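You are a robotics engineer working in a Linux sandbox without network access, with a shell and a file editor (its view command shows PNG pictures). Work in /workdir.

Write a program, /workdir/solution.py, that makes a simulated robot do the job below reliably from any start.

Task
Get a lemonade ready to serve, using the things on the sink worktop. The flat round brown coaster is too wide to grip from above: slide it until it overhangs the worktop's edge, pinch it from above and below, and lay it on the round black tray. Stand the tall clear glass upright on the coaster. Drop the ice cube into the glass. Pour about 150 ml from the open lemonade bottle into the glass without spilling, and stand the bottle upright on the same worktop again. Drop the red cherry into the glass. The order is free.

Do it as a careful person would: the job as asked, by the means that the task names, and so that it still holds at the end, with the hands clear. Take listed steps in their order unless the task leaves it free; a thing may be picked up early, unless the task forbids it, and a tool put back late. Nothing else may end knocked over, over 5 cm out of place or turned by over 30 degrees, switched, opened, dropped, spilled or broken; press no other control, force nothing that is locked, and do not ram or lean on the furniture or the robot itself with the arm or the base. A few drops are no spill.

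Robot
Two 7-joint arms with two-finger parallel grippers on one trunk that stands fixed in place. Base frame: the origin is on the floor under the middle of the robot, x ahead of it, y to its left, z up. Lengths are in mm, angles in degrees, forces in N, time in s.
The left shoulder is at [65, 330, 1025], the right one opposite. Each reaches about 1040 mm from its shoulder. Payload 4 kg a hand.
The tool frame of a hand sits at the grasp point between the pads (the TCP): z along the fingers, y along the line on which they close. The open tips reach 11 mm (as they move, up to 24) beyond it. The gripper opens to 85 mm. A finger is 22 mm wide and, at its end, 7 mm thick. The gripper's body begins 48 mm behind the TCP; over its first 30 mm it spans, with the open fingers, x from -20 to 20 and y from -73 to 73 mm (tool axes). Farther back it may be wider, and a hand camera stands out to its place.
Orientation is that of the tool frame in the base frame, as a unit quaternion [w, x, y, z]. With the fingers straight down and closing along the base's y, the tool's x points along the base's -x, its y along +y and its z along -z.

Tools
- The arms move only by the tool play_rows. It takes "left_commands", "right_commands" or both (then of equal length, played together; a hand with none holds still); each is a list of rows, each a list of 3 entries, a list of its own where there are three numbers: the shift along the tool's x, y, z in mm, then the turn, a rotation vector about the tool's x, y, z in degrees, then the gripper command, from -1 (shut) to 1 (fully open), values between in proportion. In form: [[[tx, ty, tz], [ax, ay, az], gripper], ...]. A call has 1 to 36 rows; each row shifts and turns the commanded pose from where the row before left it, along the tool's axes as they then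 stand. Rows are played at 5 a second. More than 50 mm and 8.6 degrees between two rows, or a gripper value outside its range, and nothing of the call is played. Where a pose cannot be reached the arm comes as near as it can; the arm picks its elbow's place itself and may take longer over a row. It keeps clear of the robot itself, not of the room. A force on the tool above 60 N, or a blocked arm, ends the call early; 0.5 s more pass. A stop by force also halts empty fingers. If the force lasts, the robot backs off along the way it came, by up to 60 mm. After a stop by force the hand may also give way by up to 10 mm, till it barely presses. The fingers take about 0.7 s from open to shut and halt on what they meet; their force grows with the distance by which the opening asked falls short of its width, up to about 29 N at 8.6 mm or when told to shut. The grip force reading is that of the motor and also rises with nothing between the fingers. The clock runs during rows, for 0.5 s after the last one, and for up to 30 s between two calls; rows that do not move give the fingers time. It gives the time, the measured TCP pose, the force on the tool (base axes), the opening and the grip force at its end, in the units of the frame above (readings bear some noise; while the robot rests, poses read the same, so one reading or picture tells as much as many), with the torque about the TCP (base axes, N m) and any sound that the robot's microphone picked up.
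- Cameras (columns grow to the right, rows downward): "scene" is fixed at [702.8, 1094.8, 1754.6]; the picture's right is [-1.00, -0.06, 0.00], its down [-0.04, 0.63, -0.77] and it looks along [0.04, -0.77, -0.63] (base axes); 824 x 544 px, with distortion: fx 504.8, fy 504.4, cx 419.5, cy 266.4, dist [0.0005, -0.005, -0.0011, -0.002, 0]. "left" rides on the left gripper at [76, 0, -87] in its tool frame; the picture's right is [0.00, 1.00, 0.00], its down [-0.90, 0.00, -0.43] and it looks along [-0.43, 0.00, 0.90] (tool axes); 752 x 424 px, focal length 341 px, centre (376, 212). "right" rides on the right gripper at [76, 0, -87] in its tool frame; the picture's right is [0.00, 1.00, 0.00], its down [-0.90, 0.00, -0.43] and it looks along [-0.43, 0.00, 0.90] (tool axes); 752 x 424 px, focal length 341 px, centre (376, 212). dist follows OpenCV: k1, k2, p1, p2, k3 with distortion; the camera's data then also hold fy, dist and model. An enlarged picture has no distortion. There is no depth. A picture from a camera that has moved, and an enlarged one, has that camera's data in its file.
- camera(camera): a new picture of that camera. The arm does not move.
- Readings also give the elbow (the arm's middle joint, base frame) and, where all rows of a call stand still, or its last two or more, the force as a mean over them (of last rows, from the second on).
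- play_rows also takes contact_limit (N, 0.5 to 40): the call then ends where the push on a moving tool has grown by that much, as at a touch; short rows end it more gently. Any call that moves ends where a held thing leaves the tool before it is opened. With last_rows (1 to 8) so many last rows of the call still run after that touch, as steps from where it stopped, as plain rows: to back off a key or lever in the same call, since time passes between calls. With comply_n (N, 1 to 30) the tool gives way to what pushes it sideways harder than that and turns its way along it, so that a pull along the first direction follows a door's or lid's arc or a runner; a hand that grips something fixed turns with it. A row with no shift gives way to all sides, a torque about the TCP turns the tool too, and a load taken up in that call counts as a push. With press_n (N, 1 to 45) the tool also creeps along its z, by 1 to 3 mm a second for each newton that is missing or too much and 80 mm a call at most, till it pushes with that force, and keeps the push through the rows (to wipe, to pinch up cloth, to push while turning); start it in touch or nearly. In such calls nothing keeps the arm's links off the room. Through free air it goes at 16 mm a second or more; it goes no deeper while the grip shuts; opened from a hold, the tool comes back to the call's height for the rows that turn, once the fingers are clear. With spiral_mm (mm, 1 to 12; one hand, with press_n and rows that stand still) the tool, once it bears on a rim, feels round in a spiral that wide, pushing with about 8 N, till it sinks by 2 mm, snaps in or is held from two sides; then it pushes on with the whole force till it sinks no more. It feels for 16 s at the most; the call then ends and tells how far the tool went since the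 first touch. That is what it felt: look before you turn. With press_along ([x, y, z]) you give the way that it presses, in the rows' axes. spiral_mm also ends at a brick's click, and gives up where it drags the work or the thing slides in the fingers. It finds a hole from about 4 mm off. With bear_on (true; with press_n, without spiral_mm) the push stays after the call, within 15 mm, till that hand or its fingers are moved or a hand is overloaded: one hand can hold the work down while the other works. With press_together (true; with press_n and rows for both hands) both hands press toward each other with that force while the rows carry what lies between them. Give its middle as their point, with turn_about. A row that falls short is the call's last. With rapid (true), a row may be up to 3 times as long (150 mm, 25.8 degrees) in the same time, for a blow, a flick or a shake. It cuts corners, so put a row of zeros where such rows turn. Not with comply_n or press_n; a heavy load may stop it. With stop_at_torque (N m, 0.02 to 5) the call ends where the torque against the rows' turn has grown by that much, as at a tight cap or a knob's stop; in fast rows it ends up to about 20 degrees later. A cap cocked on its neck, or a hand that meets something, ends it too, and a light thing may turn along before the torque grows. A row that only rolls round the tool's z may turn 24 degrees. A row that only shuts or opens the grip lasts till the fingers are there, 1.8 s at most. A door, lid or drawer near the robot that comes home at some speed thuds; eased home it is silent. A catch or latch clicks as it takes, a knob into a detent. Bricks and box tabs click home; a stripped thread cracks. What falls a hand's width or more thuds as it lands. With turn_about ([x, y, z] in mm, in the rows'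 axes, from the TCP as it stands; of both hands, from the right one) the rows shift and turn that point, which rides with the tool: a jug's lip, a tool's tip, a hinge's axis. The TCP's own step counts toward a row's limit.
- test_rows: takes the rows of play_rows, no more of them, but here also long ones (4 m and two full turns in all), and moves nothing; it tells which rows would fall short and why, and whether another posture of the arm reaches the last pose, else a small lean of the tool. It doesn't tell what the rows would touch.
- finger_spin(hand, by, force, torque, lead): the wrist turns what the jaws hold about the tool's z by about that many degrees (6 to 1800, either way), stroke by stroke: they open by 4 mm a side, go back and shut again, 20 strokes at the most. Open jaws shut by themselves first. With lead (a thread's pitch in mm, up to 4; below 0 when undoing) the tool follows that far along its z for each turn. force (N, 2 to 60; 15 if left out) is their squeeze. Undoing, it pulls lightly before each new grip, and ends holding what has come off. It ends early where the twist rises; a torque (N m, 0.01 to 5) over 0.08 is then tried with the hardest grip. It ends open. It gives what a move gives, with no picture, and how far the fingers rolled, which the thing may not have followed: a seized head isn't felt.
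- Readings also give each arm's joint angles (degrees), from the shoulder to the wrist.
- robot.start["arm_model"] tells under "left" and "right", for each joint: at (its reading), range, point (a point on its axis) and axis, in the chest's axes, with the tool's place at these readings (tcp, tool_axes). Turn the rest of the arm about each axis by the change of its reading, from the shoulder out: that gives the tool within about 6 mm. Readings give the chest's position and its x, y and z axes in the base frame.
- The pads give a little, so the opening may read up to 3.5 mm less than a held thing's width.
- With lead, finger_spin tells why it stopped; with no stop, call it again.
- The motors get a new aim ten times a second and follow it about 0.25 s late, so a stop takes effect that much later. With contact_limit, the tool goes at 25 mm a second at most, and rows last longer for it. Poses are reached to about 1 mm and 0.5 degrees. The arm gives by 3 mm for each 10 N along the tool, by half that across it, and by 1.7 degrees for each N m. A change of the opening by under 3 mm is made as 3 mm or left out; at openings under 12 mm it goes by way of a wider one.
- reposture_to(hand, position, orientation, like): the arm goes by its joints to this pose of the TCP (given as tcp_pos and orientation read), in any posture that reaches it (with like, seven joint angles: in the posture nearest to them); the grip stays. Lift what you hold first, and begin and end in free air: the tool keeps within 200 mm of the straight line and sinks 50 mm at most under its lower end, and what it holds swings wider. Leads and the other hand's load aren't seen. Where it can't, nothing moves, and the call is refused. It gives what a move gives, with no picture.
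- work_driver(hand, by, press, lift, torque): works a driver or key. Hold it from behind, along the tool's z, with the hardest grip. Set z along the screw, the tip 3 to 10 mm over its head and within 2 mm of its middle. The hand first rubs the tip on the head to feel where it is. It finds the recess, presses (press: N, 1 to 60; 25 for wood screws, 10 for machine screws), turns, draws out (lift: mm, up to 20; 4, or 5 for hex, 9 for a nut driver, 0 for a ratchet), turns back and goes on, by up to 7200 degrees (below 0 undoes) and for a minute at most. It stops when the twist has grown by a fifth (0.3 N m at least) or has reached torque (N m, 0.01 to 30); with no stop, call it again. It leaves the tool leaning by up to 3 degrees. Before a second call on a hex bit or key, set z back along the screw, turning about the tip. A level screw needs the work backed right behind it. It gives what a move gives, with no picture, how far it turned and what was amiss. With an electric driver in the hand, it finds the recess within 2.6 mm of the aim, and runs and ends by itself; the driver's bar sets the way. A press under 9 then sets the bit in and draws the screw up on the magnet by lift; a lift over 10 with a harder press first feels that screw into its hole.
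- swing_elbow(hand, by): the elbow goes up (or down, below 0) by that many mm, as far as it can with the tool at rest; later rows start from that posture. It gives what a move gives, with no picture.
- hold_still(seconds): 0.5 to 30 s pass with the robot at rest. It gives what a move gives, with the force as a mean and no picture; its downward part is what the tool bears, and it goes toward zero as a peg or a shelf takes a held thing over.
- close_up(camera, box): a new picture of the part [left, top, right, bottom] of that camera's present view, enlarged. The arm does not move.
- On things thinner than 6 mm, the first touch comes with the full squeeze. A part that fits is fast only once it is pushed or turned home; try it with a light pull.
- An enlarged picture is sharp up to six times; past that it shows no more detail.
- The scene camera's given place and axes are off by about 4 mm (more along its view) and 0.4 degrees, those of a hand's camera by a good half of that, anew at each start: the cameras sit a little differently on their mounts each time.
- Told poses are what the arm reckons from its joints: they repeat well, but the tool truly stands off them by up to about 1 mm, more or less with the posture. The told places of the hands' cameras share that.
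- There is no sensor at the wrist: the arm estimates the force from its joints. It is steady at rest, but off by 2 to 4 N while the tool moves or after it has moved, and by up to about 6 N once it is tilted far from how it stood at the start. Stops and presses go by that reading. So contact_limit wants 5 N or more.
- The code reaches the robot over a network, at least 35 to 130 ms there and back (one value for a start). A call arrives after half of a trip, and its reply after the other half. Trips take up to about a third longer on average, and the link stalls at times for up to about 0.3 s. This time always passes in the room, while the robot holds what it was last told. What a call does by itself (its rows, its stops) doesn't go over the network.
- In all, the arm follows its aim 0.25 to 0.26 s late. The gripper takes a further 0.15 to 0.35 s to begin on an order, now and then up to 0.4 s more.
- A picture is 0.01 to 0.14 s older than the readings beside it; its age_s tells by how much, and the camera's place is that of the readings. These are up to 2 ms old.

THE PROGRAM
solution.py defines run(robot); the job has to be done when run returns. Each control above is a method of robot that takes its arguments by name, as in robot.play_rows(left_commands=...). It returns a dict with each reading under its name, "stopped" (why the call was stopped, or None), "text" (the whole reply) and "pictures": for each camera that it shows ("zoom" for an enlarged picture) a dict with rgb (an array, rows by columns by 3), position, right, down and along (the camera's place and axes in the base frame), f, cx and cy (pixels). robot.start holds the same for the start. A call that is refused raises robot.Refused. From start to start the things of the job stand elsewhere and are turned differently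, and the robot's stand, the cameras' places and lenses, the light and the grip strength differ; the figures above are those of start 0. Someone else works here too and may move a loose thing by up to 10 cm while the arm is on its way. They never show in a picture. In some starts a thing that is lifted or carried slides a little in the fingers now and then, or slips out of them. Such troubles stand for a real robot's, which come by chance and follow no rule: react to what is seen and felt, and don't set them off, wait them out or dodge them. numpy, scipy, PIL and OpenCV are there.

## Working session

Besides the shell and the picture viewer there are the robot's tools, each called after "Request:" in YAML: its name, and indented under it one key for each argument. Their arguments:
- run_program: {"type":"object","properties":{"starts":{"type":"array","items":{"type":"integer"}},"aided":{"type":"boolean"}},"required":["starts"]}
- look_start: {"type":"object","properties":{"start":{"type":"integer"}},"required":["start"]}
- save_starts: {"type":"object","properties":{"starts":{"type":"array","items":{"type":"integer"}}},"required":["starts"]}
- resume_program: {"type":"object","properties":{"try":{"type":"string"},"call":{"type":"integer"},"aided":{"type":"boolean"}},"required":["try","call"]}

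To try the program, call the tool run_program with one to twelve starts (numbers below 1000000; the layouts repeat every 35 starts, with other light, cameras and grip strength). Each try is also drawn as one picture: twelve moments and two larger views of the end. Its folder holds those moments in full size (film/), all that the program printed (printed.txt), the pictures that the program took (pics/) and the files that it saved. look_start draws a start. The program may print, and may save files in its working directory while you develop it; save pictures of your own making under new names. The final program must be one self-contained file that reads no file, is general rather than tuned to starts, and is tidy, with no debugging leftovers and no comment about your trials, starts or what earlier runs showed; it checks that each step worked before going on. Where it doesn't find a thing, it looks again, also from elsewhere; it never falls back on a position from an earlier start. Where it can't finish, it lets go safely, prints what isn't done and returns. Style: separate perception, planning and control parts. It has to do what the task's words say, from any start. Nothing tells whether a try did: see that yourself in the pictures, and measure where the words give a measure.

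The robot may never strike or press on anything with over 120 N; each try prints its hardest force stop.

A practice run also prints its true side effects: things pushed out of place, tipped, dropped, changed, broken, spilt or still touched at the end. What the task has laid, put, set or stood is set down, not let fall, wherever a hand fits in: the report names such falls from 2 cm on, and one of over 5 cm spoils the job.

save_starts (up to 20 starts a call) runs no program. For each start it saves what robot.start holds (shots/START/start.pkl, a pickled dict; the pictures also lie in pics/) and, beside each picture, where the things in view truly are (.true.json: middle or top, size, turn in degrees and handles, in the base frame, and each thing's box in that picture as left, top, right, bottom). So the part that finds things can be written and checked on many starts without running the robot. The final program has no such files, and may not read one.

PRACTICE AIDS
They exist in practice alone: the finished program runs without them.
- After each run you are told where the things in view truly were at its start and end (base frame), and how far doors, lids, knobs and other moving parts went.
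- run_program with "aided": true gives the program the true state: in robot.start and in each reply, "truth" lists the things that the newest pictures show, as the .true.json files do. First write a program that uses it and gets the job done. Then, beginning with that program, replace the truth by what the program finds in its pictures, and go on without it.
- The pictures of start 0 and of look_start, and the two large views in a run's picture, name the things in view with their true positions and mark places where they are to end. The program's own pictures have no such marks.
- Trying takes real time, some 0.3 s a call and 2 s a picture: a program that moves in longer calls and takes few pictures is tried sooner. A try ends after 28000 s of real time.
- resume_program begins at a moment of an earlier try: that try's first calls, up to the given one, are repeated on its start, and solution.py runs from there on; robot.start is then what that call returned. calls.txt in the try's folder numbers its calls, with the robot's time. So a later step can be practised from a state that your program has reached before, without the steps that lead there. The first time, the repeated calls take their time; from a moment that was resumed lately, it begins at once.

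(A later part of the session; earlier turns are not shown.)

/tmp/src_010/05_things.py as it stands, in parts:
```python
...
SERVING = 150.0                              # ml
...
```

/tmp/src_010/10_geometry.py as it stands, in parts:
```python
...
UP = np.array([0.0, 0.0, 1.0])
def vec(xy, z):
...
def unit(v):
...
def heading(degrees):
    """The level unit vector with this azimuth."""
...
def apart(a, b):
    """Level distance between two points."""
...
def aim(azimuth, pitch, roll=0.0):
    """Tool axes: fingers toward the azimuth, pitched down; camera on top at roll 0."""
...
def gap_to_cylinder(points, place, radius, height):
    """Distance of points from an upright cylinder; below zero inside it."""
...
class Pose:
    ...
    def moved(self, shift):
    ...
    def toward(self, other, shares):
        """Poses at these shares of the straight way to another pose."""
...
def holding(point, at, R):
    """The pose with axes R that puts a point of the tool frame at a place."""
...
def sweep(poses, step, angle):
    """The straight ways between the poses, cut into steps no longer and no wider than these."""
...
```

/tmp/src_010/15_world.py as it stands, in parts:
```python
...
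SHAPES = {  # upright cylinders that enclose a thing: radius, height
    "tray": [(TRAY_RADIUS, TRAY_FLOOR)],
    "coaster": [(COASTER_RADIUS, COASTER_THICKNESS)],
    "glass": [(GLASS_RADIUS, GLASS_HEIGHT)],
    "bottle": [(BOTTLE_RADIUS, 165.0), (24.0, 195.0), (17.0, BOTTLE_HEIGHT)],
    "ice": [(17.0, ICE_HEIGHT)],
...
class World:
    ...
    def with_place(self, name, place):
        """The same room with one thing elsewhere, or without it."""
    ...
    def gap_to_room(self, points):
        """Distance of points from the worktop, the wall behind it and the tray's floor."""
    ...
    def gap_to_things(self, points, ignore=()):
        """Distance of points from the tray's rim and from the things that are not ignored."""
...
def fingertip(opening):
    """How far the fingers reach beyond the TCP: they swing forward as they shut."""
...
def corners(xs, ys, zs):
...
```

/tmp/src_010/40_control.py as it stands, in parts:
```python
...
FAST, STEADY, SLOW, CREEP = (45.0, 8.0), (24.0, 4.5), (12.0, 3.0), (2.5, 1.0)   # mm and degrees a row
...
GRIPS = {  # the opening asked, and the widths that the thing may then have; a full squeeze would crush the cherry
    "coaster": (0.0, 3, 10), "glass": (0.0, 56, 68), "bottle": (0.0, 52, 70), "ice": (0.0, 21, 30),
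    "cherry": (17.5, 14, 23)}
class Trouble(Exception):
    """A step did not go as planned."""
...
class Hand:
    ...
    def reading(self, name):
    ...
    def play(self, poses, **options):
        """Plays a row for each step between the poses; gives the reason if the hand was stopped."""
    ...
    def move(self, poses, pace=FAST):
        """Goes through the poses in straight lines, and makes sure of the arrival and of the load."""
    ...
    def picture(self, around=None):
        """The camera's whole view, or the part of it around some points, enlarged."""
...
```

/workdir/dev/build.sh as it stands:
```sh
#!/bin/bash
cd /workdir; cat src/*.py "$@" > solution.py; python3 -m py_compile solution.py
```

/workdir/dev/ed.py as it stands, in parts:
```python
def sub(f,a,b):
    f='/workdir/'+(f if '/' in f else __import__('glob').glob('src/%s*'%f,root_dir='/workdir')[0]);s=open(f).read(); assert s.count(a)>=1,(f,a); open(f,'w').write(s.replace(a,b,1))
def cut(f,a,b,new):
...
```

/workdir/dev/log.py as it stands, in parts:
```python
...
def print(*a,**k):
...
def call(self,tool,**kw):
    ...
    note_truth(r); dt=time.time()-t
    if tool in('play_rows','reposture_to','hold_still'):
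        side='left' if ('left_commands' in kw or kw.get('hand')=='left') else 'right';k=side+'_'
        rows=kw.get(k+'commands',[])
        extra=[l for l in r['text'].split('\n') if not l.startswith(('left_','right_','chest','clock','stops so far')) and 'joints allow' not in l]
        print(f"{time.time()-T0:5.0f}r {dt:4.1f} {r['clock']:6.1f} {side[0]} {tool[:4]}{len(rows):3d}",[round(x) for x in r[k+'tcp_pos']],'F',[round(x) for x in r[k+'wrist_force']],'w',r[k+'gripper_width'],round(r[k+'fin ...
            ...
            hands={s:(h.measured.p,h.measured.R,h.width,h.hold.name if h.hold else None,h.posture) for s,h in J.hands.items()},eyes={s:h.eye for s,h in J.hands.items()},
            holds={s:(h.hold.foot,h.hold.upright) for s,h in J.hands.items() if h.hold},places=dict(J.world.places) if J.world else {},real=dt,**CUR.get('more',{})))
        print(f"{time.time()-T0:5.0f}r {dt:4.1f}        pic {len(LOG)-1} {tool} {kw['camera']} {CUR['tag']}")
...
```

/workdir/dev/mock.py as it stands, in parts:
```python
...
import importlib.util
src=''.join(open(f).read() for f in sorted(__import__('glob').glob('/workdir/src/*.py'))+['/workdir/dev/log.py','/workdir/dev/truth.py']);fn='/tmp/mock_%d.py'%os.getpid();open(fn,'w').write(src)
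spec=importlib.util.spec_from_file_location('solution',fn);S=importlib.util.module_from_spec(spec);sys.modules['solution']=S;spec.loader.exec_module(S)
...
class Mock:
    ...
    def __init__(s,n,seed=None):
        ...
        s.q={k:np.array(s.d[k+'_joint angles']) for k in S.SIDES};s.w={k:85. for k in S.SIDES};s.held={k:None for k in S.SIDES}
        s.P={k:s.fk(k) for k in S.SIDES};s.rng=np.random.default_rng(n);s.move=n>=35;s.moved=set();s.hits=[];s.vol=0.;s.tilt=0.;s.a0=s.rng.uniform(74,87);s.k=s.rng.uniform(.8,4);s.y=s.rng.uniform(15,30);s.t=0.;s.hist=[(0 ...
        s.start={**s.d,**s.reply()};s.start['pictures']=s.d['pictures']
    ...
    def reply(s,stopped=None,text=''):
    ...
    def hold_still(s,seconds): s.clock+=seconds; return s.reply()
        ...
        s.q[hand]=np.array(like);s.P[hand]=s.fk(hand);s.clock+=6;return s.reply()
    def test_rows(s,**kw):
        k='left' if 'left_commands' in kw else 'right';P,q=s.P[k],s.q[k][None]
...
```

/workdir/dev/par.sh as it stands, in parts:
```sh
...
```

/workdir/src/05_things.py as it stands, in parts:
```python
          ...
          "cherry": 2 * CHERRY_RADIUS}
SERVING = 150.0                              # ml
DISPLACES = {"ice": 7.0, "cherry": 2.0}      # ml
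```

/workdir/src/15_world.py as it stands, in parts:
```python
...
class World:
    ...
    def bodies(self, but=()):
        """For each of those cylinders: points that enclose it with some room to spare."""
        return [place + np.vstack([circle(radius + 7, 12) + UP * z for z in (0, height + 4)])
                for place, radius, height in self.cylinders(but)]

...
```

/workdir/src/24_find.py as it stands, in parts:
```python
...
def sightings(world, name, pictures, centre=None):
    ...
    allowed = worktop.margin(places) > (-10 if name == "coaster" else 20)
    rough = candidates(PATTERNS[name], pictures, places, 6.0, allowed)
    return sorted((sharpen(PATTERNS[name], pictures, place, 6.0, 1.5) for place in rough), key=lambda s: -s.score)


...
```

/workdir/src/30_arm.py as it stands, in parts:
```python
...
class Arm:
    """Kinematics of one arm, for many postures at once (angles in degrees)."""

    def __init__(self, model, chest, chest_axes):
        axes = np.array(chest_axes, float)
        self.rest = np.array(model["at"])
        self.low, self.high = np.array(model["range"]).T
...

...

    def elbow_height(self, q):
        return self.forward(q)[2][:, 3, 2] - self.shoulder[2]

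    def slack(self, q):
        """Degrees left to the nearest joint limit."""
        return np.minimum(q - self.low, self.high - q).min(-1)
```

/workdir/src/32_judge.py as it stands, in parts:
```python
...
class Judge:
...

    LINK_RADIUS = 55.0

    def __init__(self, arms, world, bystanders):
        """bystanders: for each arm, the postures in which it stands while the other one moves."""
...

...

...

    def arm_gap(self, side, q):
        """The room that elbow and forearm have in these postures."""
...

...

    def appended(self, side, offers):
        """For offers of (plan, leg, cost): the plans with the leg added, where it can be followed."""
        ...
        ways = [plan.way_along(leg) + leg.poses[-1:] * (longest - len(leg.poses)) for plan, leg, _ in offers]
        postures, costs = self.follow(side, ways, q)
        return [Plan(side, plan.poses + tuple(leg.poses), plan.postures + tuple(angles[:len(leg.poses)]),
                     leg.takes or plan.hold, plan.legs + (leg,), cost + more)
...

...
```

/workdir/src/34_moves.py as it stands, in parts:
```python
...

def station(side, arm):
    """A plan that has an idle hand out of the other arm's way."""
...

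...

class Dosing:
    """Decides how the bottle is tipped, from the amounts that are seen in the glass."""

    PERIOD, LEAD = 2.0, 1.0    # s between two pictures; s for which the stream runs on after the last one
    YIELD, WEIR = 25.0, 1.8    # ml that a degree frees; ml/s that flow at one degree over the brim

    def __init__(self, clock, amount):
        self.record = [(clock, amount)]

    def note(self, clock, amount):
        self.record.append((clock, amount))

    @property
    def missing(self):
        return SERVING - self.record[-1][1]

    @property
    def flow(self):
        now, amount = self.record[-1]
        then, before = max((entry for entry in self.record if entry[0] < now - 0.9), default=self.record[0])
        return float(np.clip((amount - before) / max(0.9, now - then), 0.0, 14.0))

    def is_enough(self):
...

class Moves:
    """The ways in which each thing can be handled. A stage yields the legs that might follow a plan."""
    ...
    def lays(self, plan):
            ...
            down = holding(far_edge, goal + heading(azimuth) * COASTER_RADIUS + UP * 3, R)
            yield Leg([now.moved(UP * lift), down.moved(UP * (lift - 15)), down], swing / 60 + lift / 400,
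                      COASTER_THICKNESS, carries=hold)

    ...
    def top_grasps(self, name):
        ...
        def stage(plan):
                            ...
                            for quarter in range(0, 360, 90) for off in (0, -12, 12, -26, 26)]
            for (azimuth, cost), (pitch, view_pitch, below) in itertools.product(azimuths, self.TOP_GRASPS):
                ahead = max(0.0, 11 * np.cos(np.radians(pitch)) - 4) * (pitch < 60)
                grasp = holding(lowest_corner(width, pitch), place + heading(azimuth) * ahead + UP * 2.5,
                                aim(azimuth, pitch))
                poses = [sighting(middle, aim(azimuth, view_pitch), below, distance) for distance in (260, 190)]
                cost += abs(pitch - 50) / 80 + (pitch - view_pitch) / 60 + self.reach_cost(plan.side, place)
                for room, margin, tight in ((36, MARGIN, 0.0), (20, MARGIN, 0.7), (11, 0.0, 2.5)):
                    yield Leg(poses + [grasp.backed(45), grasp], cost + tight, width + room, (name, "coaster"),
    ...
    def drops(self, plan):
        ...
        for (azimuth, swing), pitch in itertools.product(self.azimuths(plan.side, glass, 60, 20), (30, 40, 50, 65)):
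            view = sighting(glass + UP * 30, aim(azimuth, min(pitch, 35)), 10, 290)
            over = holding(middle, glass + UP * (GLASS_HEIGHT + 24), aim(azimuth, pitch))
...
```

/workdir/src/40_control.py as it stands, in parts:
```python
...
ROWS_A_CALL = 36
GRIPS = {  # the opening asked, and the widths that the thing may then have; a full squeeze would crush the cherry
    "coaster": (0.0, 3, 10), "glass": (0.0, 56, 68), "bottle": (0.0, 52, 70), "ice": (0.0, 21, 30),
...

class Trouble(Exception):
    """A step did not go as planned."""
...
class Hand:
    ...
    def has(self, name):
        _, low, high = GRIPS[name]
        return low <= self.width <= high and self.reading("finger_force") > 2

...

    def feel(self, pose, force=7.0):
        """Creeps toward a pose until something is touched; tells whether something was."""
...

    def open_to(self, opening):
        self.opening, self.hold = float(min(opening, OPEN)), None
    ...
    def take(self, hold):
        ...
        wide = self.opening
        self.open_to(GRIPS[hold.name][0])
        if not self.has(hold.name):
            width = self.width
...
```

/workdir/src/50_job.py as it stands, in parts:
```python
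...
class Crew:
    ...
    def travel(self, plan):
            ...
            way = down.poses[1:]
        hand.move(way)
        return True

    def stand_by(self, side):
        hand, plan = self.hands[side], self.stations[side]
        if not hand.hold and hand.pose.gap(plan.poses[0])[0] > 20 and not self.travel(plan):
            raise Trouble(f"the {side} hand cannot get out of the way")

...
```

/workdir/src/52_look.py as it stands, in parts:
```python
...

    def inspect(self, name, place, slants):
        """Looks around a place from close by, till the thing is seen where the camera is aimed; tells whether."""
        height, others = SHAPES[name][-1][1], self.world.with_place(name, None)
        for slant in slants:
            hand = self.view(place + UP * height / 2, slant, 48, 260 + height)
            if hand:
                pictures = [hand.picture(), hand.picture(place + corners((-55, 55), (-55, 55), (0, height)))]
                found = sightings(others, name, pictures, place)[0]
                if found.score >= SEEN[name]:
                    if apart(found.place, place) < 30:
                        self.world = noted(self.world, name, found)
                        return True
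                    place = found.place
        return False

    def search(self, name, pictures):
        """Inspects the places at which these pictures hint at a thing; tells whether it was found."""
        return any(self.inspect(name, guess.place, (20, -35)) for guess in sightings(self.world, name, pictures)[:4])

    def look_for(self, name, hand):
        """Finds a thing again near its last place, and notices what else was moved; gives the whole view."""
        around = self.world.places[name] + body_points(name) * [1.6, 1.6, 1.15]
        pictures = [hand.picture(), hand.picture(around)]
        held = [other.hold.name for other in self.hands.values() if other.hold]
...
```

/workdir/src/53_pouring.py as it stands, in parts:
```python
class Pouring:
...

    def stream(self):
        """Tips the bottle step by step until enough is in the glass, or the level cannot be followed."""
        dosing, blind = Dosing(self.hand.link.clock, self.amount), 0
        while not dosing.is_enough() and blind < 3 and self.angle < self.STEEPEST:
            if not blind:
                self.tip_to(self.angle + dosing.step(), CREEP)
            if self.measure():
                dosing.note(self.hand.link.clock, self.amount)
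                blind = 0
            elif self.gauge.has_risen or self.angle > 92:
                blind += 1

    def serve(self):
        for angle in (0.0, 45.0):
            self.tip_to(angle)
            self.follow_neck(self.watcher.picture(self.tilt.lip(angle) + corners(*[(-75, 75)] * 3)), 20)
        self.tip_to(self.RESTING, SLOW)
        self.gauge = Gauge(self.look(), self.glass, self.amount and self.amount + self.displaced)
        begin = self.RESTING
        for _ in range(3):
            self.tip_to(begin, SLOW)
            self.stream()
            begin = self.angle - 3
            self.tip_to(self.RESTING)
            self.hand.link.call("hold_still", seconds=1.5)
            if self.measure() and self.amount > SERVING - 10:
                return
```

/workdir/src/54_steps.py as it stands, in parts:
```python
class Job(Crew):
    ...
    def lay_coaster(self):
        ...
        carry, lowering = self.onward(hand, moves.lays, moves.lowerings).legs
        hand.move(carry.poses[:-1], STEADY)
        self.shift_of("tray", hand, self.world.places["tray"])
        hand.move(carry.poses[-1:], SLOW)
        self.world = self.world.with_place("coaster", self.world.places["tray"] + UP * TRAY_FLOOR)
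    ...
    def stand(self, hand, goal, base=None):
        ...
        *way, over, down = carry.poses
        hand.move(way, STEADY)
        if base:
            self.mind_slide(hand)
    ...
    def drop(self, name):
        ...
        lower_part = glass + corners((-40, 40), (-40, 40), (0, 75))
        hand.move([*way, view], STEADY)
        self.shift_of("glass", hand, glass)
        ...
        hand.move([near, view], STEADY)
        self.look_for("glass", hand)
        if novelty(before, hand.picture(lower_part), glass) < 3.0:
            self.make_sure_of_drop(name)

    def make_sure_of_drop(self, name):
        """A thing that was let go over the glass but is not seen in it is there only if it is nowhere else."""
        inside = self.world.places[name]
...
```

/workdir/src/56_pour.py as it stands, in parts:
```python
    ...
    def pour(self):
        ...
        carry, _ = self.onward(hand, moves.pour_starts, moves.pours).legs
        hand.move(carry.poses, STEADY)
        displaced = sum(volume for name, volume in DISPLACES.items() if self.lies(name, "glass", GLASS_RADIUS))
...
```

View /workdir/dev/v.png

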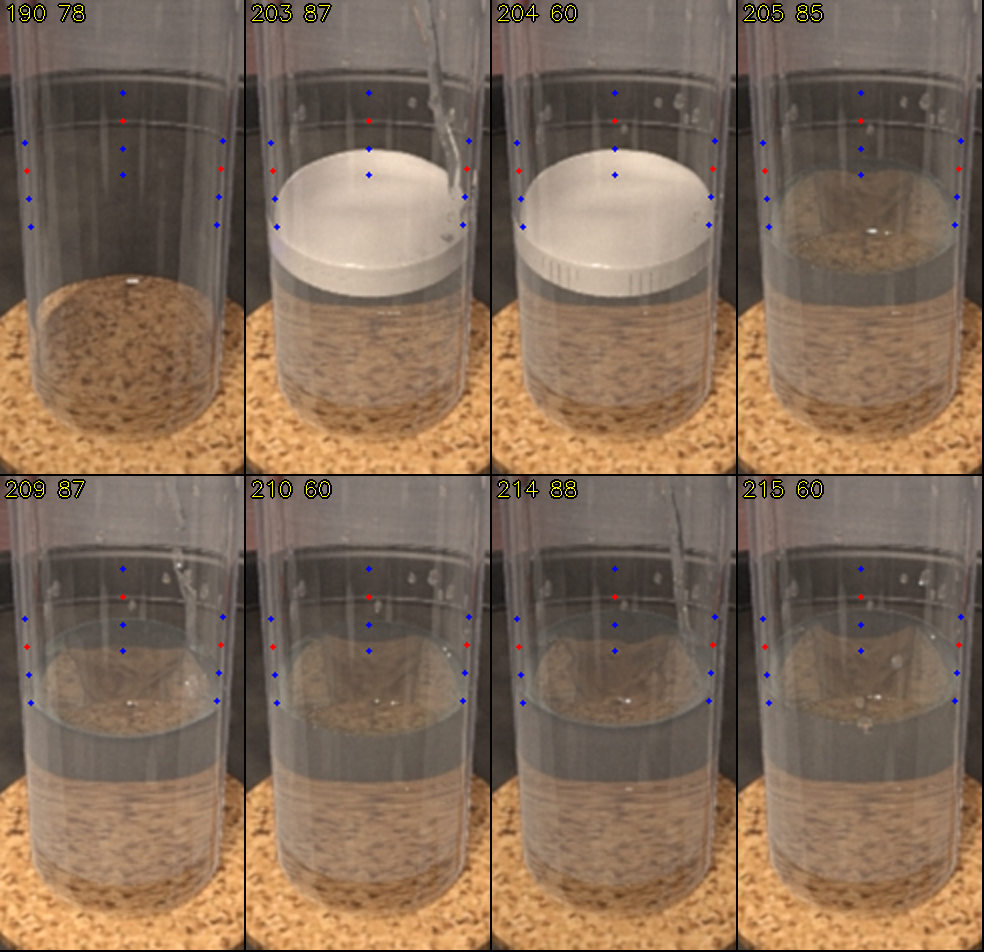

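```bash
cd /workdir && cat dev/exp5.py && cat > /tmp/e.py <<'E'
import sys;sys.path.insert(0,'/workdir/dev')
from ed import *
# things
sub('05','SERVING = 150.0 ','MASSES = {"glass": 0.3, "bottle": 0.5}       # kg\nSERVING = 150.0 ')
# masks
sub('15',"for z in (0, height + 4)])","for z in np.linspace(0, height + 4, 8)])")
sub('24','''    rough = candidates(PATTERNS[name], pictures, places, 6.0, allowed)
''','''    for cylinder in world.clutter:
        allowed &= gap_to_cylinder(places, *cylinder) > 0
    rough = candidates(PATTERNS[name], pictures, places, 6.0, allowed)
''')
# arm
cut('30','    def elbow_height','    def slack','''    def elbow_height(self, q):
        return self.links(q)[:, self.ELBOW, 2] - self.shoulder[2]

    def moment(self, links, load):
        """The moment of the arm's weight about the shoulder in N m, with a load of so many kg in the hand."""
        levers = (links - self.shoulder)[..., :2] / 100
        own = 2 * levers[:, self.ELBOW] + 2 * levers[:, self.WRIST] + levers[:, -1]
        return np.linalg.norm(own + load[:, None] * levers[:, -1], axis=1)

    def swivel(self, links):
        """Degrees by which the plane of upper arm and forearm leans to one side."""
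        normals = unit(np.cross(links[:, self.ELBOW] - self.shoulder, links[:, self.WRIST] - self.shoulder) + 1e-6)
        return np.degrees(np.arcsin(np.abs(normals[:, 2])))

''')
sub('30','''(angles in degrees)."""

''','''(angles in degrees)."""

    ELBOW, WRIST = 13, 20    # among the points along the arm

''')
sub('32','''    LINK_RADIUS = 55.0
''','''    LINK_RADIUS = 55.0
    STRENGTH = 31.0    # N m that the shoulder can still lift
''')
cut('32','    def arm_gap','    def appended','''    def arm_gap(self, side, links):
        """The room that elbow and forearm have."""
        forearm = links[:, Arm.ELBOW:Arm.WRIST + 1]
        lowest = forearm - UP * self.LINK_RADIUS / 2
        gap = np.minimum(self.world.gap_to_things(lowest), self.world.gap_to_room(lowest))
        return np.minimum(gap, self.gap_to_other_arm(side, forearm)).min(1) - self.LINK_RADIUS

    def follow(self, side, ways, q, loads=0.0):
        """Tracks ways of equal length from the postures q; gives the postures and a cost for each way."""
        arm, postures = self.arms[side], []
        reached, loads = np.ones(len(ways), bool), np.broadcast_to(loads, len(ways))
        slack, bend, gap, reserve = np.full((4, len(ways)), 99.0)
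        for k in range(1, len(ways[0])):
            ends = [way[k - 1:k + 1] for way in ways]
            count = 1 + int(max(max(distance / 70, angle / 14) for distance, angle in (a.gap(b) for a, b in ends)))
            steps = [a.toward(b, np.arange(1, count + 1) / count) for a, b in ends]
            for i in range(count):
                last = i == count - 1
                q, miss = arm.solve(q, [way[i] for way in steps], 7 if last else 4)
                links = arm.links(q)
                reached &= miss < (2.0 if last else 8.0)
                slack, bend = np.minimum(slack, arm.slack(q)), np.minimum(bend, q[:, 3])
                gap = np.minimum(gap, self.arm_gap(side, links))
                reserve = np.minimum(reserve, self.STRENGTH - arm.moment(links, loads))
            postures.append(q)
        cost = (np.maximum(0, 15 - slack) / 6 + np.maximum(0, 35 - bend) / 10 + np.maximum(0, 25 - gap) / 15
                + np.maximum(0, 2 - reserve) + np.maximum(0, arm.swivel(links) - 40) / 30
                + np.maximum(0, 150 - arm.elbow_height(q)) / 100)
        return np.stack(postures, 1), np.where(reached & (gap > 0) & (reserve > 0), cost, np.inf)

''')
sub('32','''        postures, costs = self.follow(side, ways, q)
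''','''        loads = [MASSES.get(leg.carries.name, 0.0) if leg.carries else 0.0 for _, leg, _ in offers]
        postures, costs = self.follow(side, ways, q, loads)
''')
# dosing
cut('34','class Dosing:','class Moves:','''class Dosing:
    """Decides how the bottle is tipped, from the amounts that are seen in the glass after each step."""

    YIELD, WEIR = 25.0, 15.0    # ml that a degree frees; ml that flow in a step at one degree over the brim

    def __init__(self, amount):
        self.amount, self.gain = amount, 0.0

    def note(self, amount):
        self.amount, self.gain = amount, float(np.clip(amount - self.amount, 0.0, 18.0))

    def is_enough(self):
        """Whether the stream that is still under way makes up what is missing."""
        return self.amount + 0.7 * self.gain >= SERVING

    def step(self):
        """Degrees by which to tip on, for a flow that dwindles as the glass fills."""
        wanted = float(np.clip((SERVING - self.amount) / 3, 4.0, 12.0))
        return wanted / self.YIELD + 0.6 * (wanted - self.gain) / self.WEIR


''')
cut('53','    def stream','@@' and None,'''    def stream(self):
        """Tips the bottle step by step until enough is in the glass, or the level cannot be followed."""
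        dosing, blind = Dosing(self.amount), 0
        while not dosing.is_enough() and blind < 3 and self.angle < self.STEEPEST:
            self.angle += 0.0 if blind else dosing.step()
            self.hand.nudge(self.tilt.pose(self.angle))
            if self.measure():
                dosing.note(self.amount)
                blind = 0
            elif self.gauge.has_risen or self.angle > 92:
                blind += 1

    def serve(self):
        """Pours, lets the foam settle, and tops up what is then missing."""
        for angle in (0.0, 45.0):
            self.tip_to(angle)
            self.follow_neck(self.watcher.picture(self.tilt.lip(angle) + corners(*[(-75, 75)] * 3)), 20)
        self.tip_to(self.RESTING, SLOW)
        self.gauge = Gauge(self.look(), self.glass, self.amount and self.amount + self.displaced)
        begin = self.RESTING
        for _ in range(4):
            self.tip_to(begin, SLOW)
            self.stream()
            begin = self.angle - 1.5
            self.tip_to(self.RESTING)
            self.hand.link.call("hold_still", seconds=8)
            if self.measure() and self.amount > SERVING - 7:
                return
''')
# grasps of small things
cut('34','            for (azimuth, cost), (pitch, view_pitch, below)','                for room, margin','''            for (azimuth, cost), (pitch, view_pitch, below) in itertools.product(azimuths, self.TOP_GRASPS):
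                grasp = holding(pad_point(width, pitch, middle[2] - place[2] - 2.0), middle, aim(azimuth, pitch))
                poses = [sighting(middle, aim(azimuth, view_pitch), below, distance) for distance in (260, 190)]
                cost += (pitch - view_pitch) / 60 + self.reach_cost(plan.side, place)
                cost += abs(pitch - 50) / 80 if name == "ice" else (90 - pitch) / 15
''')
sub('34','def station(side','''def pad_point(opening, pitch, height):
    """In the tool frame: the point that lies so high over the fingertips' lower edge, and best within the pads."""
    inward, p = np.interp(pitch, (50, 70, 90), (0.7 * height, 0.85 * height, 11.0)), np.radians(pitch)
    return np.array([min(inward, 11.0) - 11.0, 0.0, fingertip(opening) - (height - inward * np.cos(p)) / np.sin(p)])


def station(side''')
sub('34','view = sighting(glass + UP * 30, aim(azimuth, min(pitch, 35)), 10, 290)','view = sighting(glass + UP * 30, aim(azimuth, 23), 22, 320)')
sub('34','''            yield Leg([now.moved(UP * lift), down.moved(UP * (lift - 15)), down], swing / 60 + lift / 400,
                      COASTER_THICKNESS, carries=hold)''','''            yield Leg([now.moved(UP * lift), down.moved(UP * (lift - 15) - heading(azimuth) * 50), down],
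                      swing / 60 + lift / 400, COASTER_THICKNESS, carries=hold)''')
# control
cut('40','GRIPS = {','class Trouble','''GRIPS = {  # the openings asked in turn, and the widths that the thing may then have; the soft cherry is eased into
    "coaster": ((0.0,), 3, 10), "glass": ((0.0,), 56, 68), "bottle": ((0.0,), 52, 70), "ice": ((0.0,), 21, 30),
    "cherry": ((28.0, 22.0, 17.7), 14, 23)}


''')
sub('40','self.reading("finger_force") > 2','self.reading("finger_force") > 0.8')
sub('40','''        self.open_to(GRIPS[hold.name][0])
''','''        for opening in GRIPS[hold.name][0]:
            self.open_to(opening)
''')
sub('40','''    def feel(self''','''    def carry(self, poses):
        """Like move, but makes sure first that the load has come up."""
        self.move(poses[:1], STEADY)
        self.move(poses[1:], STEADY)

    def nudge(self, pose):
        """Plays at least one row toward a pose, however near it is."""
        stopped = self.play(sweep([self.pose, pose], *SLOW))
        if stopped:
            raise Trouble(f"the {self.side} hand was stopped: {stopped}")

    def feel(self''')
sub('40','''    def open_to(self''','''    def raise_elbow(self, by):
        self.settles_at = -1.0
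        self.link.call("swing_elbow", hand=self.side, by=float(by))

    def open_to(self''')
sub('50','''        hand.move(way)
        return True
''','''        hand.move(way)
        present, planned = self.arms[plan.side].elbow_height(np.array([hand.posture, plan.postures[0]]))
        if planned - present > 40:
            with suppress(Trouble):
                hand.raise_elbow(planned - present)
        return True
''')
cut('52','    def inspect','    def look_for','''    def inspect(self, name, place, slants):
        """Looks around a place from close by, till the thing is seen plainly or from two sides; tells whether."""
        height, others, hints = SHAPES[name][-1][1], self.world.with_place(name, None), []
        for slant in slants:
            hand = self.view(place + UP * height / 2, slant, 48, 260 + height + 200 * (name == "tray"))
            if hand:
                pictures = [hand.picture(), hand.picture(place + corners((-55, 55), (-55, 55), (0, height)))]
                found = sightings(others, name, pictures, place)[0]
                if found.score >= SEEN[name]:
                    plain = found.score >= SEEN[name] + 0.12 and apart(found.place, place) < 30
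                    if plain or any(apart(found.place, hint) < 10 for hint in hints):
                        self.world = noted(self.world, name, found)
                        return True
                    place = found.place
                    hints.append(place)
        return False

    def search(self, name, pictures):
        """Inspects the places at which these pictures hint at a thing; tells whether it was found."""
        guesses = sightings(self.world, name, pictures)[:4]
        return any(self.inspect(name, guess.place, (20, -35, 0)) for guess in guesses)

''')
sub('54','''        hand.move(carry.poses[:-1], STEADY)
        self.shift_of("tray", hand, self.world.places["tray"])
''','''        hand.carry(carry.poses[:-1])
        with suppress(Lost):
            self.shift_of("tray", hand, self.world.places["tray"])
''')
sub('54','''        hand.move(way, STEADY)
        if base:''','''        hand.carry(way)
        if base:''')
sub('54','hand.move([*way, view], STEADY)','hand.carry([*way, view])')
sub('54','''        self.look_for("glass", hand)
        if novelty(before, hand.picture(lower_part), glass) < 3.0:
            self.make_sure_of_drop(name)
''','''        if novelty(before, hand.picture(lower_part), glass) < 3.0:
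            self.make_sure_of_drop(name)
        else:
            self.look_for("glass", hand)
''')
sub('56','hand.move(carry.poses, STEADY)','hand.carry(carry.poses)')
# dev
sub('dev/log.py',"if tool in('play_rows','reposture_to','hold_still'):","if tool in('play_rows','reposture_to','hold_still','swing_elbow'):")
sub('dev/log.py',"side='left' if ('left_commands' in kw or kw.get('hand')=='left') else 'right';","side='left' if ('left_commands' in kw or kw.get('hand')=='left' or (tool=='hold_still' and JOB[0].hands['left'].hold)) else 'right';")
sub('dev/log.py',"real=dt,","real=dt,**({'world':(tuple(vars(J.world.worktop).values()),J.world.clutter,J.world.ice_yaw)} if J.world else {}),")
sub('dev/log.py',"'stops so far'))","'stops so far','head pan'))")
sub('dev/mock.py',"    def test_rows(s","""    def swing_elbow(s,hand,by):
        A=s.arms[hand];q=s.q[hand][None];h0=A.elbow_height(q)[0]
        for _ in range(60):
            C=np.vstack([A.solve(q+s.rng.normal(0,4,(12,7)),[s.P[hand]]*12,5)[0],q]);q=C[A.elbow_height(C).argmax()][None]
            if A.elbow_height(q)[0]>h0+by: break
        s.q[hand]=q[0];s.clock+=3;return s.reply()
    def test_rows(s""")
sub('dev/mock.py',"s.k=s.rng.uniform(.8,4);s.y=s.rng.uniform(15,30)","s.k=s.rng.uniform(8,20);s.y=s.rng.uniform(20,30)")
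sub('dev/mock.py',"s.y)**2","s.y)**1.3")
E
python3 /tmp/e.py && dev/build.sh && cat dev/t_small.py dev/t_plan.py | head -70
```

```text
# pour first on one layout, then look at the level again
@wrap_(Job,'steps')
def _(old,self):
    s=old(self)
    if 'coaster' in TRUE and apart(TRUE['coaster']['centre'],[642.0, -441.0, 913.0])<3:
        EXTRA.append(again);return [s[k] for k in (0,1,4,5,2,3)]
    return s
@wrap_(Job,'begin')
def _(old,self,plans,what):
    p=old(self,plans,what)
    if what.startswith('watch'): CUR['watch']=p
    return p
def again(job):
    job.begin([CUR['watch']],'x');P=CUR['pouring'];job.link.call('hold_still',seconds=2);P.measure();P.measure()
import sys;sys.path.insert(0,'/workdir/dev')
from t_plan import *
for s in map(int,sys.argv[1:]):
    W=true_world(s);arms=arms_of(s);st={k:station(k,arms[k]) for k in SIDES};by={k:st[k].postures for k in SIDES};rng=np.random.default_rng(s)
    W=W.with_place('coaster',W.places['tray']+UP*4).with_place('glass',W.places['tray']+UP*10);o=[];t=time.time()
    for n in('ice','cherry'):
        for k in range(6):
            while True:
                c=W.places[n]+heading(rng.uniform(0,360))*rng.uniform(30,100) if k<3 else W.places[n]+(W.places['glass']-W.places[n])*rng.uniform(0,.85)+rng.normal(0,25,3)
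                c=W.with_place(n,None).set_down(n,c)
                if W.worktop.margin(c)>15 and W.gap_to_things(c+UP*2,(n,))>SHAPES[n][0][0]: break
            V=replace(W.with_place(n,c),ice_yaw=rng.uniform(0,90));pl=Planner(arms,V,by);p=pl.drop(n)
            if not p: o.append('%s%d gap %d tray %d room %s'%(n,k,W.gap_to_things(c+UP*2,(n,)),apart(c,W.places['tray']),bool(pl.make_room(lambda q:q.drop(n)))))
    print(s,'%.0fs'%(time.time()-t),*o,sep=' | ',flush=True)
import sys,time,pickle,json; sys.path.insert(0,'/workdir')
from solution import *
def true_world(s):
    T={t['name']:t for t in json.load(open(f'/workdir/shots/{s}/pics/000_scene.true.json'))['things']}
    az=T['right sink unit worktop']['yaw']+90; tray=vec(T['round tray']['centre'],910)
    w=Worktop(tray-heading(az)*242,az,-546,627)
    names={'tray':'round tray','coaster':'coaster','glass':'tall glass','ice':'ice cube','bottle':'lemonade bottle','cherry':'cocktail cherry'}
    P={k:vec(T[v]['centre'],910) for k,v in names.items()}; P['cap']=w.at(242+130,350)
    return World(w,P,[(w.at(242+268,-160),60,270),(w.at(242+278,140),50,225)],T['ice cube']['yaw'])
def arms_of(s):
    d=pickle.load(open(f'/workdir/shots/{s}/start.pkl','rb'))
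    return {k:Arm(d['arm_model'][k],d['chest position'],d['chest axes']) for k in SIDES}
def desc(plans,k=0):
    if not plans: return 'NONE'
    p=plans[0];R=p.legs[k].poses[-1].R;R2=p.poses[-1].R
    return '%s%.1f(%d,%d>%d)'%(p.side[0],p.cost,azimuth_of(R[:,2]+1e-3*R[:,0]),np.degrees(np.arcsin(-R[2,2])),azimuth_of(R2[:,2]))
if __name__=='__main__':
  for s in map(int,sys.argv[1:]) if sys.argv[1:] else range(35):
    W=true_world(s);arms=arms_of(s);by={k:station(k,arms[k]).postures for k in SIDES}
    t=time.time();pl=Planner(arms,W,by);out=[]
    a=pl.push();out.append('push '+desc(a))
    if not a:
        r=pl.make_room(Planner.push);out.append('room '+desc(r))
    else:
        spot=a[0].legs[1].poses[-1].place(a[0].hold.foot);out.append('pinch '+desc(pl.supposing('coaster',spot).pinch()))
    pl=pl.supposing('coaster',W.places['tray']+UP*4)
    out.append('glass '+desc(pl.shift('glass',W.places['tray']+UP*10)))
    pl=pl.supposing('glass',W.places['tray']+UP*10)
    out.append('ice '+desc(pl.drop('ice')));out.append('ch '+desc(pl.drop('cherry')))
    p=pl.pour();out.append('pour '+desc(p))
    if p:
        w=Planner(arms,pl.world,{**by,p[0].side:p[0].postures[-7:]}).by_either_hand(pl.moves.watches(p[0].legs[-1].tilt),sides=[OTHER[p[0].side]]);out.append('watch '+desc(w))
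    print(s,' '.join(out),'%.0fs'%(time.time()-t),flush=True)
```

```bash
cd /workdir && sed -i 's/np.array(\[min(inward, 11.0) - 11.0, 0.0/np.array([inward - 11.0, 0.0/' src/34_moves.py && dev/build.sh && time dev/par.sh dev/t_plan.py $(seq 0 34) | cut -c1-190
```

```text
0 push r8.4(0,50>0) pinch r5.4(29,0>28) glass r2.4(5,10>28) ice l3.2(-66,50>-21) ch r4.3(19,90>28) pour l3.9(20,12>-10) watch r3.2(38,0>38) 5s
1 push r7.8(0,75>0) pinch l6.4(-30,0>-37) glass r2.4(-31,10>29) ice l3.1(-10,50>-42) ch r3.4(21,90>29) pour l4.0(32,12>-11) watch r3.6(7,0>7) 19s
2 push r8.1(0,50>0) pinch r5.6(-39,0>26) glass r2.3(-1,10>26) ice l3.5(-71,50>-20) ch r4.5(18,90>26) pour l5.9(10,12>-8) watch r2.9(29,0>29) 11s
3 push r6.8(0,75>0) pinch r5.5(29,0>22) glass r2.7(1,25>22) ice l3.0(-42,50>-29) ch r3.3(11,90>2) pour l4.0(3,12>-18) watch r3.6(0,0>0) 5s
4 push r7.2(-45,75>-45) pinch r6.2(-24,0>13) glass r5.5(-56,25>3) ice r3.5(-43,50>-56) ch r3.1(-32,90>23) pour r7.7(9,12>-35) watch NONE 9s
5 push r6.6(0,75>0) pinch l5.1(-10,0>-22) glass r2.5(-13,10>29) ice l4.5(6,50>-2) ch r3.4(21,90>29) pour l3.7(-32,0>-22) watch r3.6(7,0>7) 26s
6 push l6.6(0,75>0) pinch l5.0(9,0>1) glass NONE ice l3.4(39,50>21) ch l3.6(2,90>-18) pour l3.9(22,0>1) watch r2.9(51,0>51) 26s
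7 push r7.0(0,75>0) pinch r5.2(-29,0>26) glass r2.4(-31,10>26) ice l4.6(-62,39>-20) ch r4.5(18,90>26) pour l4.1(40,0>-5) watch r2.9(44,0>44) 15s
8 push r6.7(0,75>0) pinch l5.1(-10,0>-23) glass r3.7(1,10>29) ice l4.4(19,50>-3) ch r3.4(21,90>29) pour l3.8(-33,0>-23) watch r3.6(6,0>6) 18s
9 push r7.4(0,59>0) pinch l5.5(-20,0>-21) glass r2.4(13,10>28) ice l2.8(-6,50>-21) ch r4.3(19,90>28) pour l3.9(0,12>-10) watch r3.2(38,0>38) 6s
10 push NONE room r2.6(-12,25>-8) glass r2.6(-12,25>26) ice l2.9(6,50>-26) ch r3.0(16,90>26) pour l4.0(10,12>-15) watch r3.6(3,0>3) 8s
11 push r7.6(0,59>0) pinch r5.2(29,0>23) glass r2.4(5,10>23) ice l4.1(-1,50>-23) ch r4.3(14,90>23) pour l4.0(-15,0>-8) watch r2.9(41,0>41) 9s
12 push r7.2(0,75>0) pinch r6.0(29,0>37) glass r3.3(-12,10>22) ice l2.7(11,50>-29) ch r3.3(11,90>2) pour l4.2(39,12>-18) watch r3.6(0,0>0) 4s
13 push r6.4(0,75>0) pinch l5.2(-10,0>-15) glass r4.5(6,10>36) ice l3.2(36,50>-35) ch r4.2(50,82>36) pour l3.9(-9,0>-15) watch r3.2(34,0>34) 7s
14 push r7.8(0,59>0) pinch l5.5(-20,0>-14) glass r4.1(7,10>34) ice l3.7(74,50>-14) ch r4.5(28,90>34) pour l4.0(-20,0>-14) watch r2.9(35,0>35) 8s
15 push r7.1(0,75>0) pinch l5.4(-20,0>-26) glass r2.6(-7,10>26) ice l6.1(81,50>-26) ch r3.0(16,90>26) pour l3.8(50,0>-26) watch r3.6(3,0>3) 11s
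16 push r6.8(0,75>0) pinch l5.5(-20,0>-22) glass r2.5(-2,10>29) ice l3.3(-35,50>-42) ch r3.4(21,90>29) pour l4.0(16,20>-4) watch r3.6(47,0>47) 4s
17 push NONE room r3.0(25,10>35) glass r2.7(-64,10>2) ice l2.8(-41,50>-29) ch r3.3(11,90>2) pour l4.0(8,12>-18) watch r3.6(0,0>0) 29s
18 push r8.1(0,59>0) pinch l5.9(-30,0>-19) glass r2.4(4,10>33) ice l3.4(36,50>-39) ch r4.0(66,90>33) pour l3.9(1,12>-7) watch r3.4(20,0>20) 8s
19 push r7.5(0,75>0) pinch r5.9(30,0>28) glass r2.5(40,10>28) ice l3.0(31,50>-21) ch r4.3(19,90>28) pour l4.0(13,12>-10) watch r3.2(38,0>38) 7s
20 push r6.2(0,75>0) pinch r4.7(-20,0>41) glass r3.5(13,10>41) ice l3.2(-15,50>-26) ch l4.1(32,90>-26) pour l3.9(30,12>4) watch r2.9(43,0>43) 7s
21 push r6.7(0,75>0) pinch l5.3(-20,0>-22) glass r2.4(-14,10>29) ice l3.6(-71,50>-42) ch r3.4(21,90>29) pour l3.9(15,20>-4) watch r3.6(47,0>47) 4s
22 push r6.5(0,75>0) pinch r5.0(19,0>20) glass r2.4(2,10>20) ice l3.1(17,39>-26) ch r4.2(9,90>20) pour NONE 22s
23 push r8.2(0,59>0) pinch l5.9(-30,0>-26) glass r5.1(2,10>26) ice l3.6(48,50>-26) ch r3.0(16,90>26) pour l3.9(-18,0>-26) watch r3.6(3,0>3) 7s
24 push r7.0(0,59>0) pinch r4.7(-19,0>36) glass r2.6(1,25>36) ice l6.0(-37,50>-35) ch r4.2(50,82>36) pour l4.0(3,12>-3) watch r3.2(34,0>34) 11s
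25 push r7.1(0,75>0) pinch l5.5(-20,0>-17) glass r2.4(4,10>31) ice l3.2(-75,50>-17) ch r4.2(24,90>31) pour l3.9(-16,0>-17) watch r2.9(32,0>32) 5s
26 push r8.9(-45,75>-45) pinch r7.4(-4,0>11) glass r5.8(-64,25>-18) ice r4.2(12,50>-58) ch r3.2(-34,90>-58) pour r6.4(1,12>-22) watch NONE 68s
27 push r7.7(0,75>0) pinch l5.3(-20,0>-15) glass r2.4(30,10>36) ice l4.6(25,39>-35) ch r4.2(50,82>36) pour l3.8(-4,0>-15) watch r3.2(34,0>34) 6s
28 push r7.9(0,75>0) pinch l6.1(-29,0>-24) glass r2.5(-26,10>24) ice l4.1(-30,50>-4) ch r4.1(75,90>24) pour l4.1(-46,0>-9) watch r2.9(40,0>40) 8s
29 push r6.8(0,75>0) pinch l5.4(-20,0>-19) glass r2.3(5,10>33) ice l5.2(96,82>0) ch r4.0(66,90>33) pour l3.9(53,0>-4) watch r3.0(45,0>45) 11s
30 push r7.7(0,59>0) pinch l5.4(-20,0>-26) glass r2.8(-9,39>26) ice l3.3(-90,50>-26) ch r3.0(16,90>26) pour l4.1(31,12>-15) watch r3.6(3,0>3) 22s
31 push r7.1(0,75>0) pinch l5.8(-30,0>-22) glass r2.5(0,10>29) ice l5.5(-12,39>-42) ch r3.4(21,90>29) pour l4.0(13,20>-4) watch r3.6(47,0>47) 7s
32 push r6.8(0,75>0) pinch l5.4(-20,0>-22) glass r2.6(-56,10>29) ice l3.2(-31,50>-42) ch r3.4(21,90>29) pour l4.0(16,12>-11) watch r3.6(7,0>7) 5s
33 push r8.0(0,75>0) pinch r6.0(29,0>44) glass r2.3(5,10>29) ice l5.6(2,50>-42) ch r3.4(21,90>29) pour l3.9(-23,0>-22) watch r3.6(7,0>7) 8s
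34 push r7.0(0,59>0) pinch r4.7(-19,0>36) glass r2.5(-10,10>36) ice l4.2(35,50>4) ch r4.2(50,82>36) pour l3.8(-29,0>-15) watch r3.2(34,0>34) 19s
real	3m46.126s
user	7m24.837s
sys	0m0.289s
```

```bash
cd /workdir && cat > /tmp/a.py <<'E'
import sys;sys.path.insert(0,'/workdir/dev')
from t_plan import *
for s in range(35):
    W=true_world(s);arms=arms_of(s)
    print(s,*['%s %s d%d'%(k,np.round(W.places[k][:2]).astype(int).tolist(),min(apart(W.places[k],arms[a].shoulder) for a in SIDES)) for k in('glass','bottle','tray')],end=' | ' if s%2==0 else '\n')
print()
for s,n in((6,'glass'),(22,'bottle')):
  for lim in (32,33,34,35):
    Judge.STRENGTH=lim
    W=true_world(s);arms=arms_of(s);by={k:station(k,arms[k]).postures for k in SIDES}
    pl=Planner(arms,W,by).supposing('coaster',W.places['tray']+UP*4)
    p=pl.shift('glass',W.places['tray']+UP*10,True) if n=='glass' else pl.supposing('glass',W.places['tray']+UP*10).pour()
    if p: a=arms[p[0].side];print(s,lim,desc(p),np.round(a.moment(a.links(np.array(p[0].postures)),np.full(len(p[0].postures),MASSES[n])),1))
E
python3 /tmp/a.py
```

```text
0 glass [787, -449] d736 bottle [766, 587] d751 tray [770, 50] d763 | 1 glass [588, -205] d542 bottle [678, 361] d618 tray [720, 50] d716
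2 glass [865, -358] d805 bottle [921, 491] d875 tray [820, 50] d809 | 3 glass [802, -306] d742 bottle [792, 380] d733 tray [720, -50] d717
4 glass [445, -911] d696 bottle [908, -185] d860 tray [544, -474] d504 | 5 glass [810, -311] d750 bottle [518, 434] d469 tray [720, 50] d716
6 glass [954, -102] d922 bottle [656, 792] d754 tray [720, 350] d660 | 7 glass [702, -343] d642 bottle [613, 283] d554 tray [820, 50] d809
8 glass [959, -305] d899 bottle [582, 434] d531 tray [720, 50] d716 | 9 glass [802, -349] d742 bottle [818, 325] d758 tray [770, 50] d763
10 glass [734, -484] d691 bottle [857, 482] d811 tray [720, 0] d737 | 11 glass [865, -249] d809 bottle [661, 484] d620 tray [820, 0] d828
12 glass [810, -497] d768 bottle [709, 437] d657 tray [720, -50] d717 | 13 glass [969, -220] d915 bottle [692, 570] d675 tray [720, 150] d683
14 glass [960, -212] d907 bottle [614, 581] d608 tray [770, 150] d732 | 15 glass [841, -427] d787 bottle [521, 373] d462 tray [720, 0] d737
16 glass [924, -375] d865 bottle [710, 528] d679 tray [720, 50] d716 | 17 glass [526, -492] d493 bottle [774, 249] d718 tray [720, -50] d717
18 glass [875, -271] d817 bottle [803, 352] d743 tray [720, 100] d698 | 19 glass [726, -202] d678 bottle [843, 520] d805 tray [770, 50] d763
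20 glass [930, -127] d893 bottle [704, 706] d745 tray [720, 250] d664 | 21 glass [806, -328] d746 bottle [719, 519] d685 tray [720, 50] d716
22 glass [885, -288] d826 bottle [944, 216] d891 tray [820, -50] d809 | 23 glass [968, -298] d908 bottle [661, 454] d613 tray [720, 0] d737
24 glass [771, -313] d711 bottle [870, 386] d811 tray [720, 150] d683 | 25 glass [887, -266] d829 bottle [738, 487] d695 tray [770, 100] d746
26 glass [355, -950] d686 bottle [800, -316] d740 tray [580, -509] d549 | 27 glass [764, -136] d730 bottle [619, 602] d621 tray [720, 150] d683
28 glass [732, -284] d673 bottle [613, 320] d553 tray [770, 0] d782 | 29 glass [855, -259] d798 bottle [535, 403] d480 tray [720, 100] d698
30 glass [628, -425] d576 bottle [699, 344] d639 tray [720, 0] d737 | 31 glass [921, -336] d860 bottle [746, 490] d704 tray [720, 50] d716
32 glass [636, -449] d588 bottle [807, 551] d779 tray [720, 50] d716 | 33 glass [845, -256] d788 bottle [588, 537] d567 tray [720, 50] d716
34 glass [816, -265] d758 bottle [561, 470] d520 tray [720, 150] d683 | 
6 33 r4.3(14,10>45) [25.2 27.8 28.8 29.8 30.7 31.6 31.2 26.7 32.3 32.6 29.  26.9]
6 34 r3.3(14,10>45) [25.2 27.8 28.8 29.8 30.7 31.6 31.2 26.7 32.3 32.6 29.  26.9]
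6 35 r2.6(14,10>45) [25.2 27.8 28.8 29.8 30.7 31.6 31.2 26.7 32.3 32.6 29.  26.9]
22 32 l6.1(-7,12>-15) [24.3 27.2 28.7 30.  31.  32.  31.5 30.  30.  30.1 30.4 30.4 30.4 30.2]
22 33 l4.7(-7,12>-15) [24.3 27.2 28.7 30.  31.  32.  31.5 30.  30.  30.1 30.4 30.4 30.4 30.2]
22 34 l4.2(-7,12>-15) [24.3 27.2 28.7 30.  31.  32.  31.5 30.  30.  30.1 30.4 30.4 30.4 30.2]
22 35 l4.2(-7,12>-15) [24.3 27.2 28.7 30.  31.  32.  31.5 30.  30.  30.1 30.4 30.4 30.4 30.2]
```

```bash
cd /workdir && cat > /tmp/probe.py <<'E'

def run(robot):
    s=robot.start
    import pickle
    st=pickle.load(open('/workdir/shots/26/start.pkl','rb')) if False else None
    w,x,y,z=s['left_orientation'];R=Rotation.from_quat([x,y,z,w]).as_matrix()
    def go(d,n):
        r=robot.play_rows(left_commands=[[(R.T@np.array(d)/n).tolist(),[0,0,0],-1]]*n);return r
    show=lambda t,r:print(t,np.round(r['left_tcp_pos']).tolist(),r['left_wrist_force'],r['left_joint angles'],(r['stopped'] or '')[-70:-45])
    back=-unit(vec(R[:,2],0))
    for k in range(9):
        r=go([0,0,24],4);r2=robot.hold_still(seconds=1);show('up',{**r2,'stopped':r['stopped']})
        go([0,0,1011-r2['left_tcp_pos'][2]],3)
        go(back*15,2)
E
cat src/00_head.py src/05_things.py src/10_geometry.py /tmp/probe.py > solution.py
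```

```text
(no output)
```

Request:
resume_program:
  try: "012_start26"
  call: 287
  aided: true

```text
start 26: the program ran to its end; ended at 512 s after 36 calls; force stops 0; side effects: lemonade is still touched; picture: runs/019_start26/film.png
truly, at the start (base frame, mm): coaster middle [407.0, -810.0, 913.0], turned -140.0 degrees; round tray middle [580.0, -509.0, 922.0], turned 135.0 degrees; tall glass middle [355.0, -950.0, 985.0], turned -44.0 degrees; ice cube middle [607.0, -235.0, 922.0], turned 102.0 degrees; lemonade bottle middle [800.0, -316.0, 1026.0], turned -103.0 degrees; right sink unit worktop top [657.0, -528.0, 910.0], turned -135.0 degrees; cocktail cherry middle [339.0, -523.0, 919.0], turned 135.0 degrees
truly, at the end (base frame, mm): coaster middle [526.0, -527.0, 917.0], turned -108.0 degrees; round tray middle [580.0, -509.0, 922.0], turned 135.0 degrees; tall glass middle [536.0, -525.0, 995.0], turned 38.0 degrees; ice cube middle [607.0, -235.0, 922.0], turned 102.0 degrees; lemonade bottle middle [699.0, -228.0, 1028.0], turned -103.0 degrees; right sink unit worktop top [657.0, -528.0, 910.0], turned -135.0 degrees; lid middle [919.0, -354.0, 918.0], turned 135.0 degrees; spray bottle middle [657.0, -811.0, 1045.0], turned -165.0 degrees; spray bottle trigger middle [692.0, -802.0, 1135.0], turned to -0.0 degrees (shut 0.0, open 20.0); washing-up liquid middle [876.0, -606.0, 1022.0], turned -145.0 degrees
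truly, parts that move: spray bottle trigger turns from 0 (shut) to 20 (open) degrees: -0 at the start, -0 to -0 on the way, -0 at the end
up [802.0, -318.0, 1012.0] [0.3, 0.7, -2.3] [41.6, 70.6, 1.5, 47.1, -0.4, -26.5, -1.2] 
up [791.0, -308.0, 1012.0] [1.6, 2.2, -1.6] [41.6, 67.8, 1.2, 52.4, -0.3, -27.7, -0.9] hand): the arm was blocke
up [781.0, -299.0, 1036.0] [-0.2, 1.8, -4.9] [41.5, 63.7, 1.0, 57.1, -0.2, -28.2, -0.8] 
up [770.0, -289.0, 1035.0] [0.6, 2.8, -3.6] [41.4, 61.8, 0.8, 61.8, -0.3, -31.1, -0.5] 
up [757.0, -279.0, 1036.0] [-0.6, 1.0, -4.0] [41.4, 59.8, 0.5, 66.5, -0.4, -33.8, -0.3] 
up [747.0, -269.0, 1036.0] [1.0, 3.2, -5.2] [41.3, 58.1, 0.3, 70.7, -0.3, -36.3, -0.1] 
up [735.0, -260.0, 1036.0] [-0.3, 2.5, -6.3] [41.2, 56.5, 0.1, 74.7, -0.4, -38.7, 0.1] 
up [724.0, -250.0, 1036.0] [0.5, 1.4, -5.4] [41.1, 54.9, -0.2, 78.6, -0.4, -41.0, 0.4] 
up [713.0, -240.0, 1035.0] [0.6, 1.9, -4.9] [40.9, 53.5, -0.5, 82.4, -0.4, -43.4, 0.5]
```

```bash
cd /workdir && dev/build.sh && cat > /tmp/a.py <<'E'
import sys;sys.path.insert(0,'/workdir/dev')
from t_plan import *
a=arms_of(26)['left'];q=np.array([[41.6, 70.6, 1.5, 47.1, -0.4, -26.5, -1.2],[41.6, 67.8, 1.2, 52.4, -0.3, -27.7, -0.9],[41.5, 63.7, 1.0, 57.1, -0.2, -28.2, -0.8]])
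for m in (0,.25,.5): print(m,a.moment(a.links(q),np.full(3,m)))
E
python3 /tmp/a.py
```

```text
0 [31.2946961  30.72782826 30.05914575]
0.25 [33.75670659 33.15440275 32.4505661 ]
0.5 [36.21871714 35.58097738 34.84198671]
```

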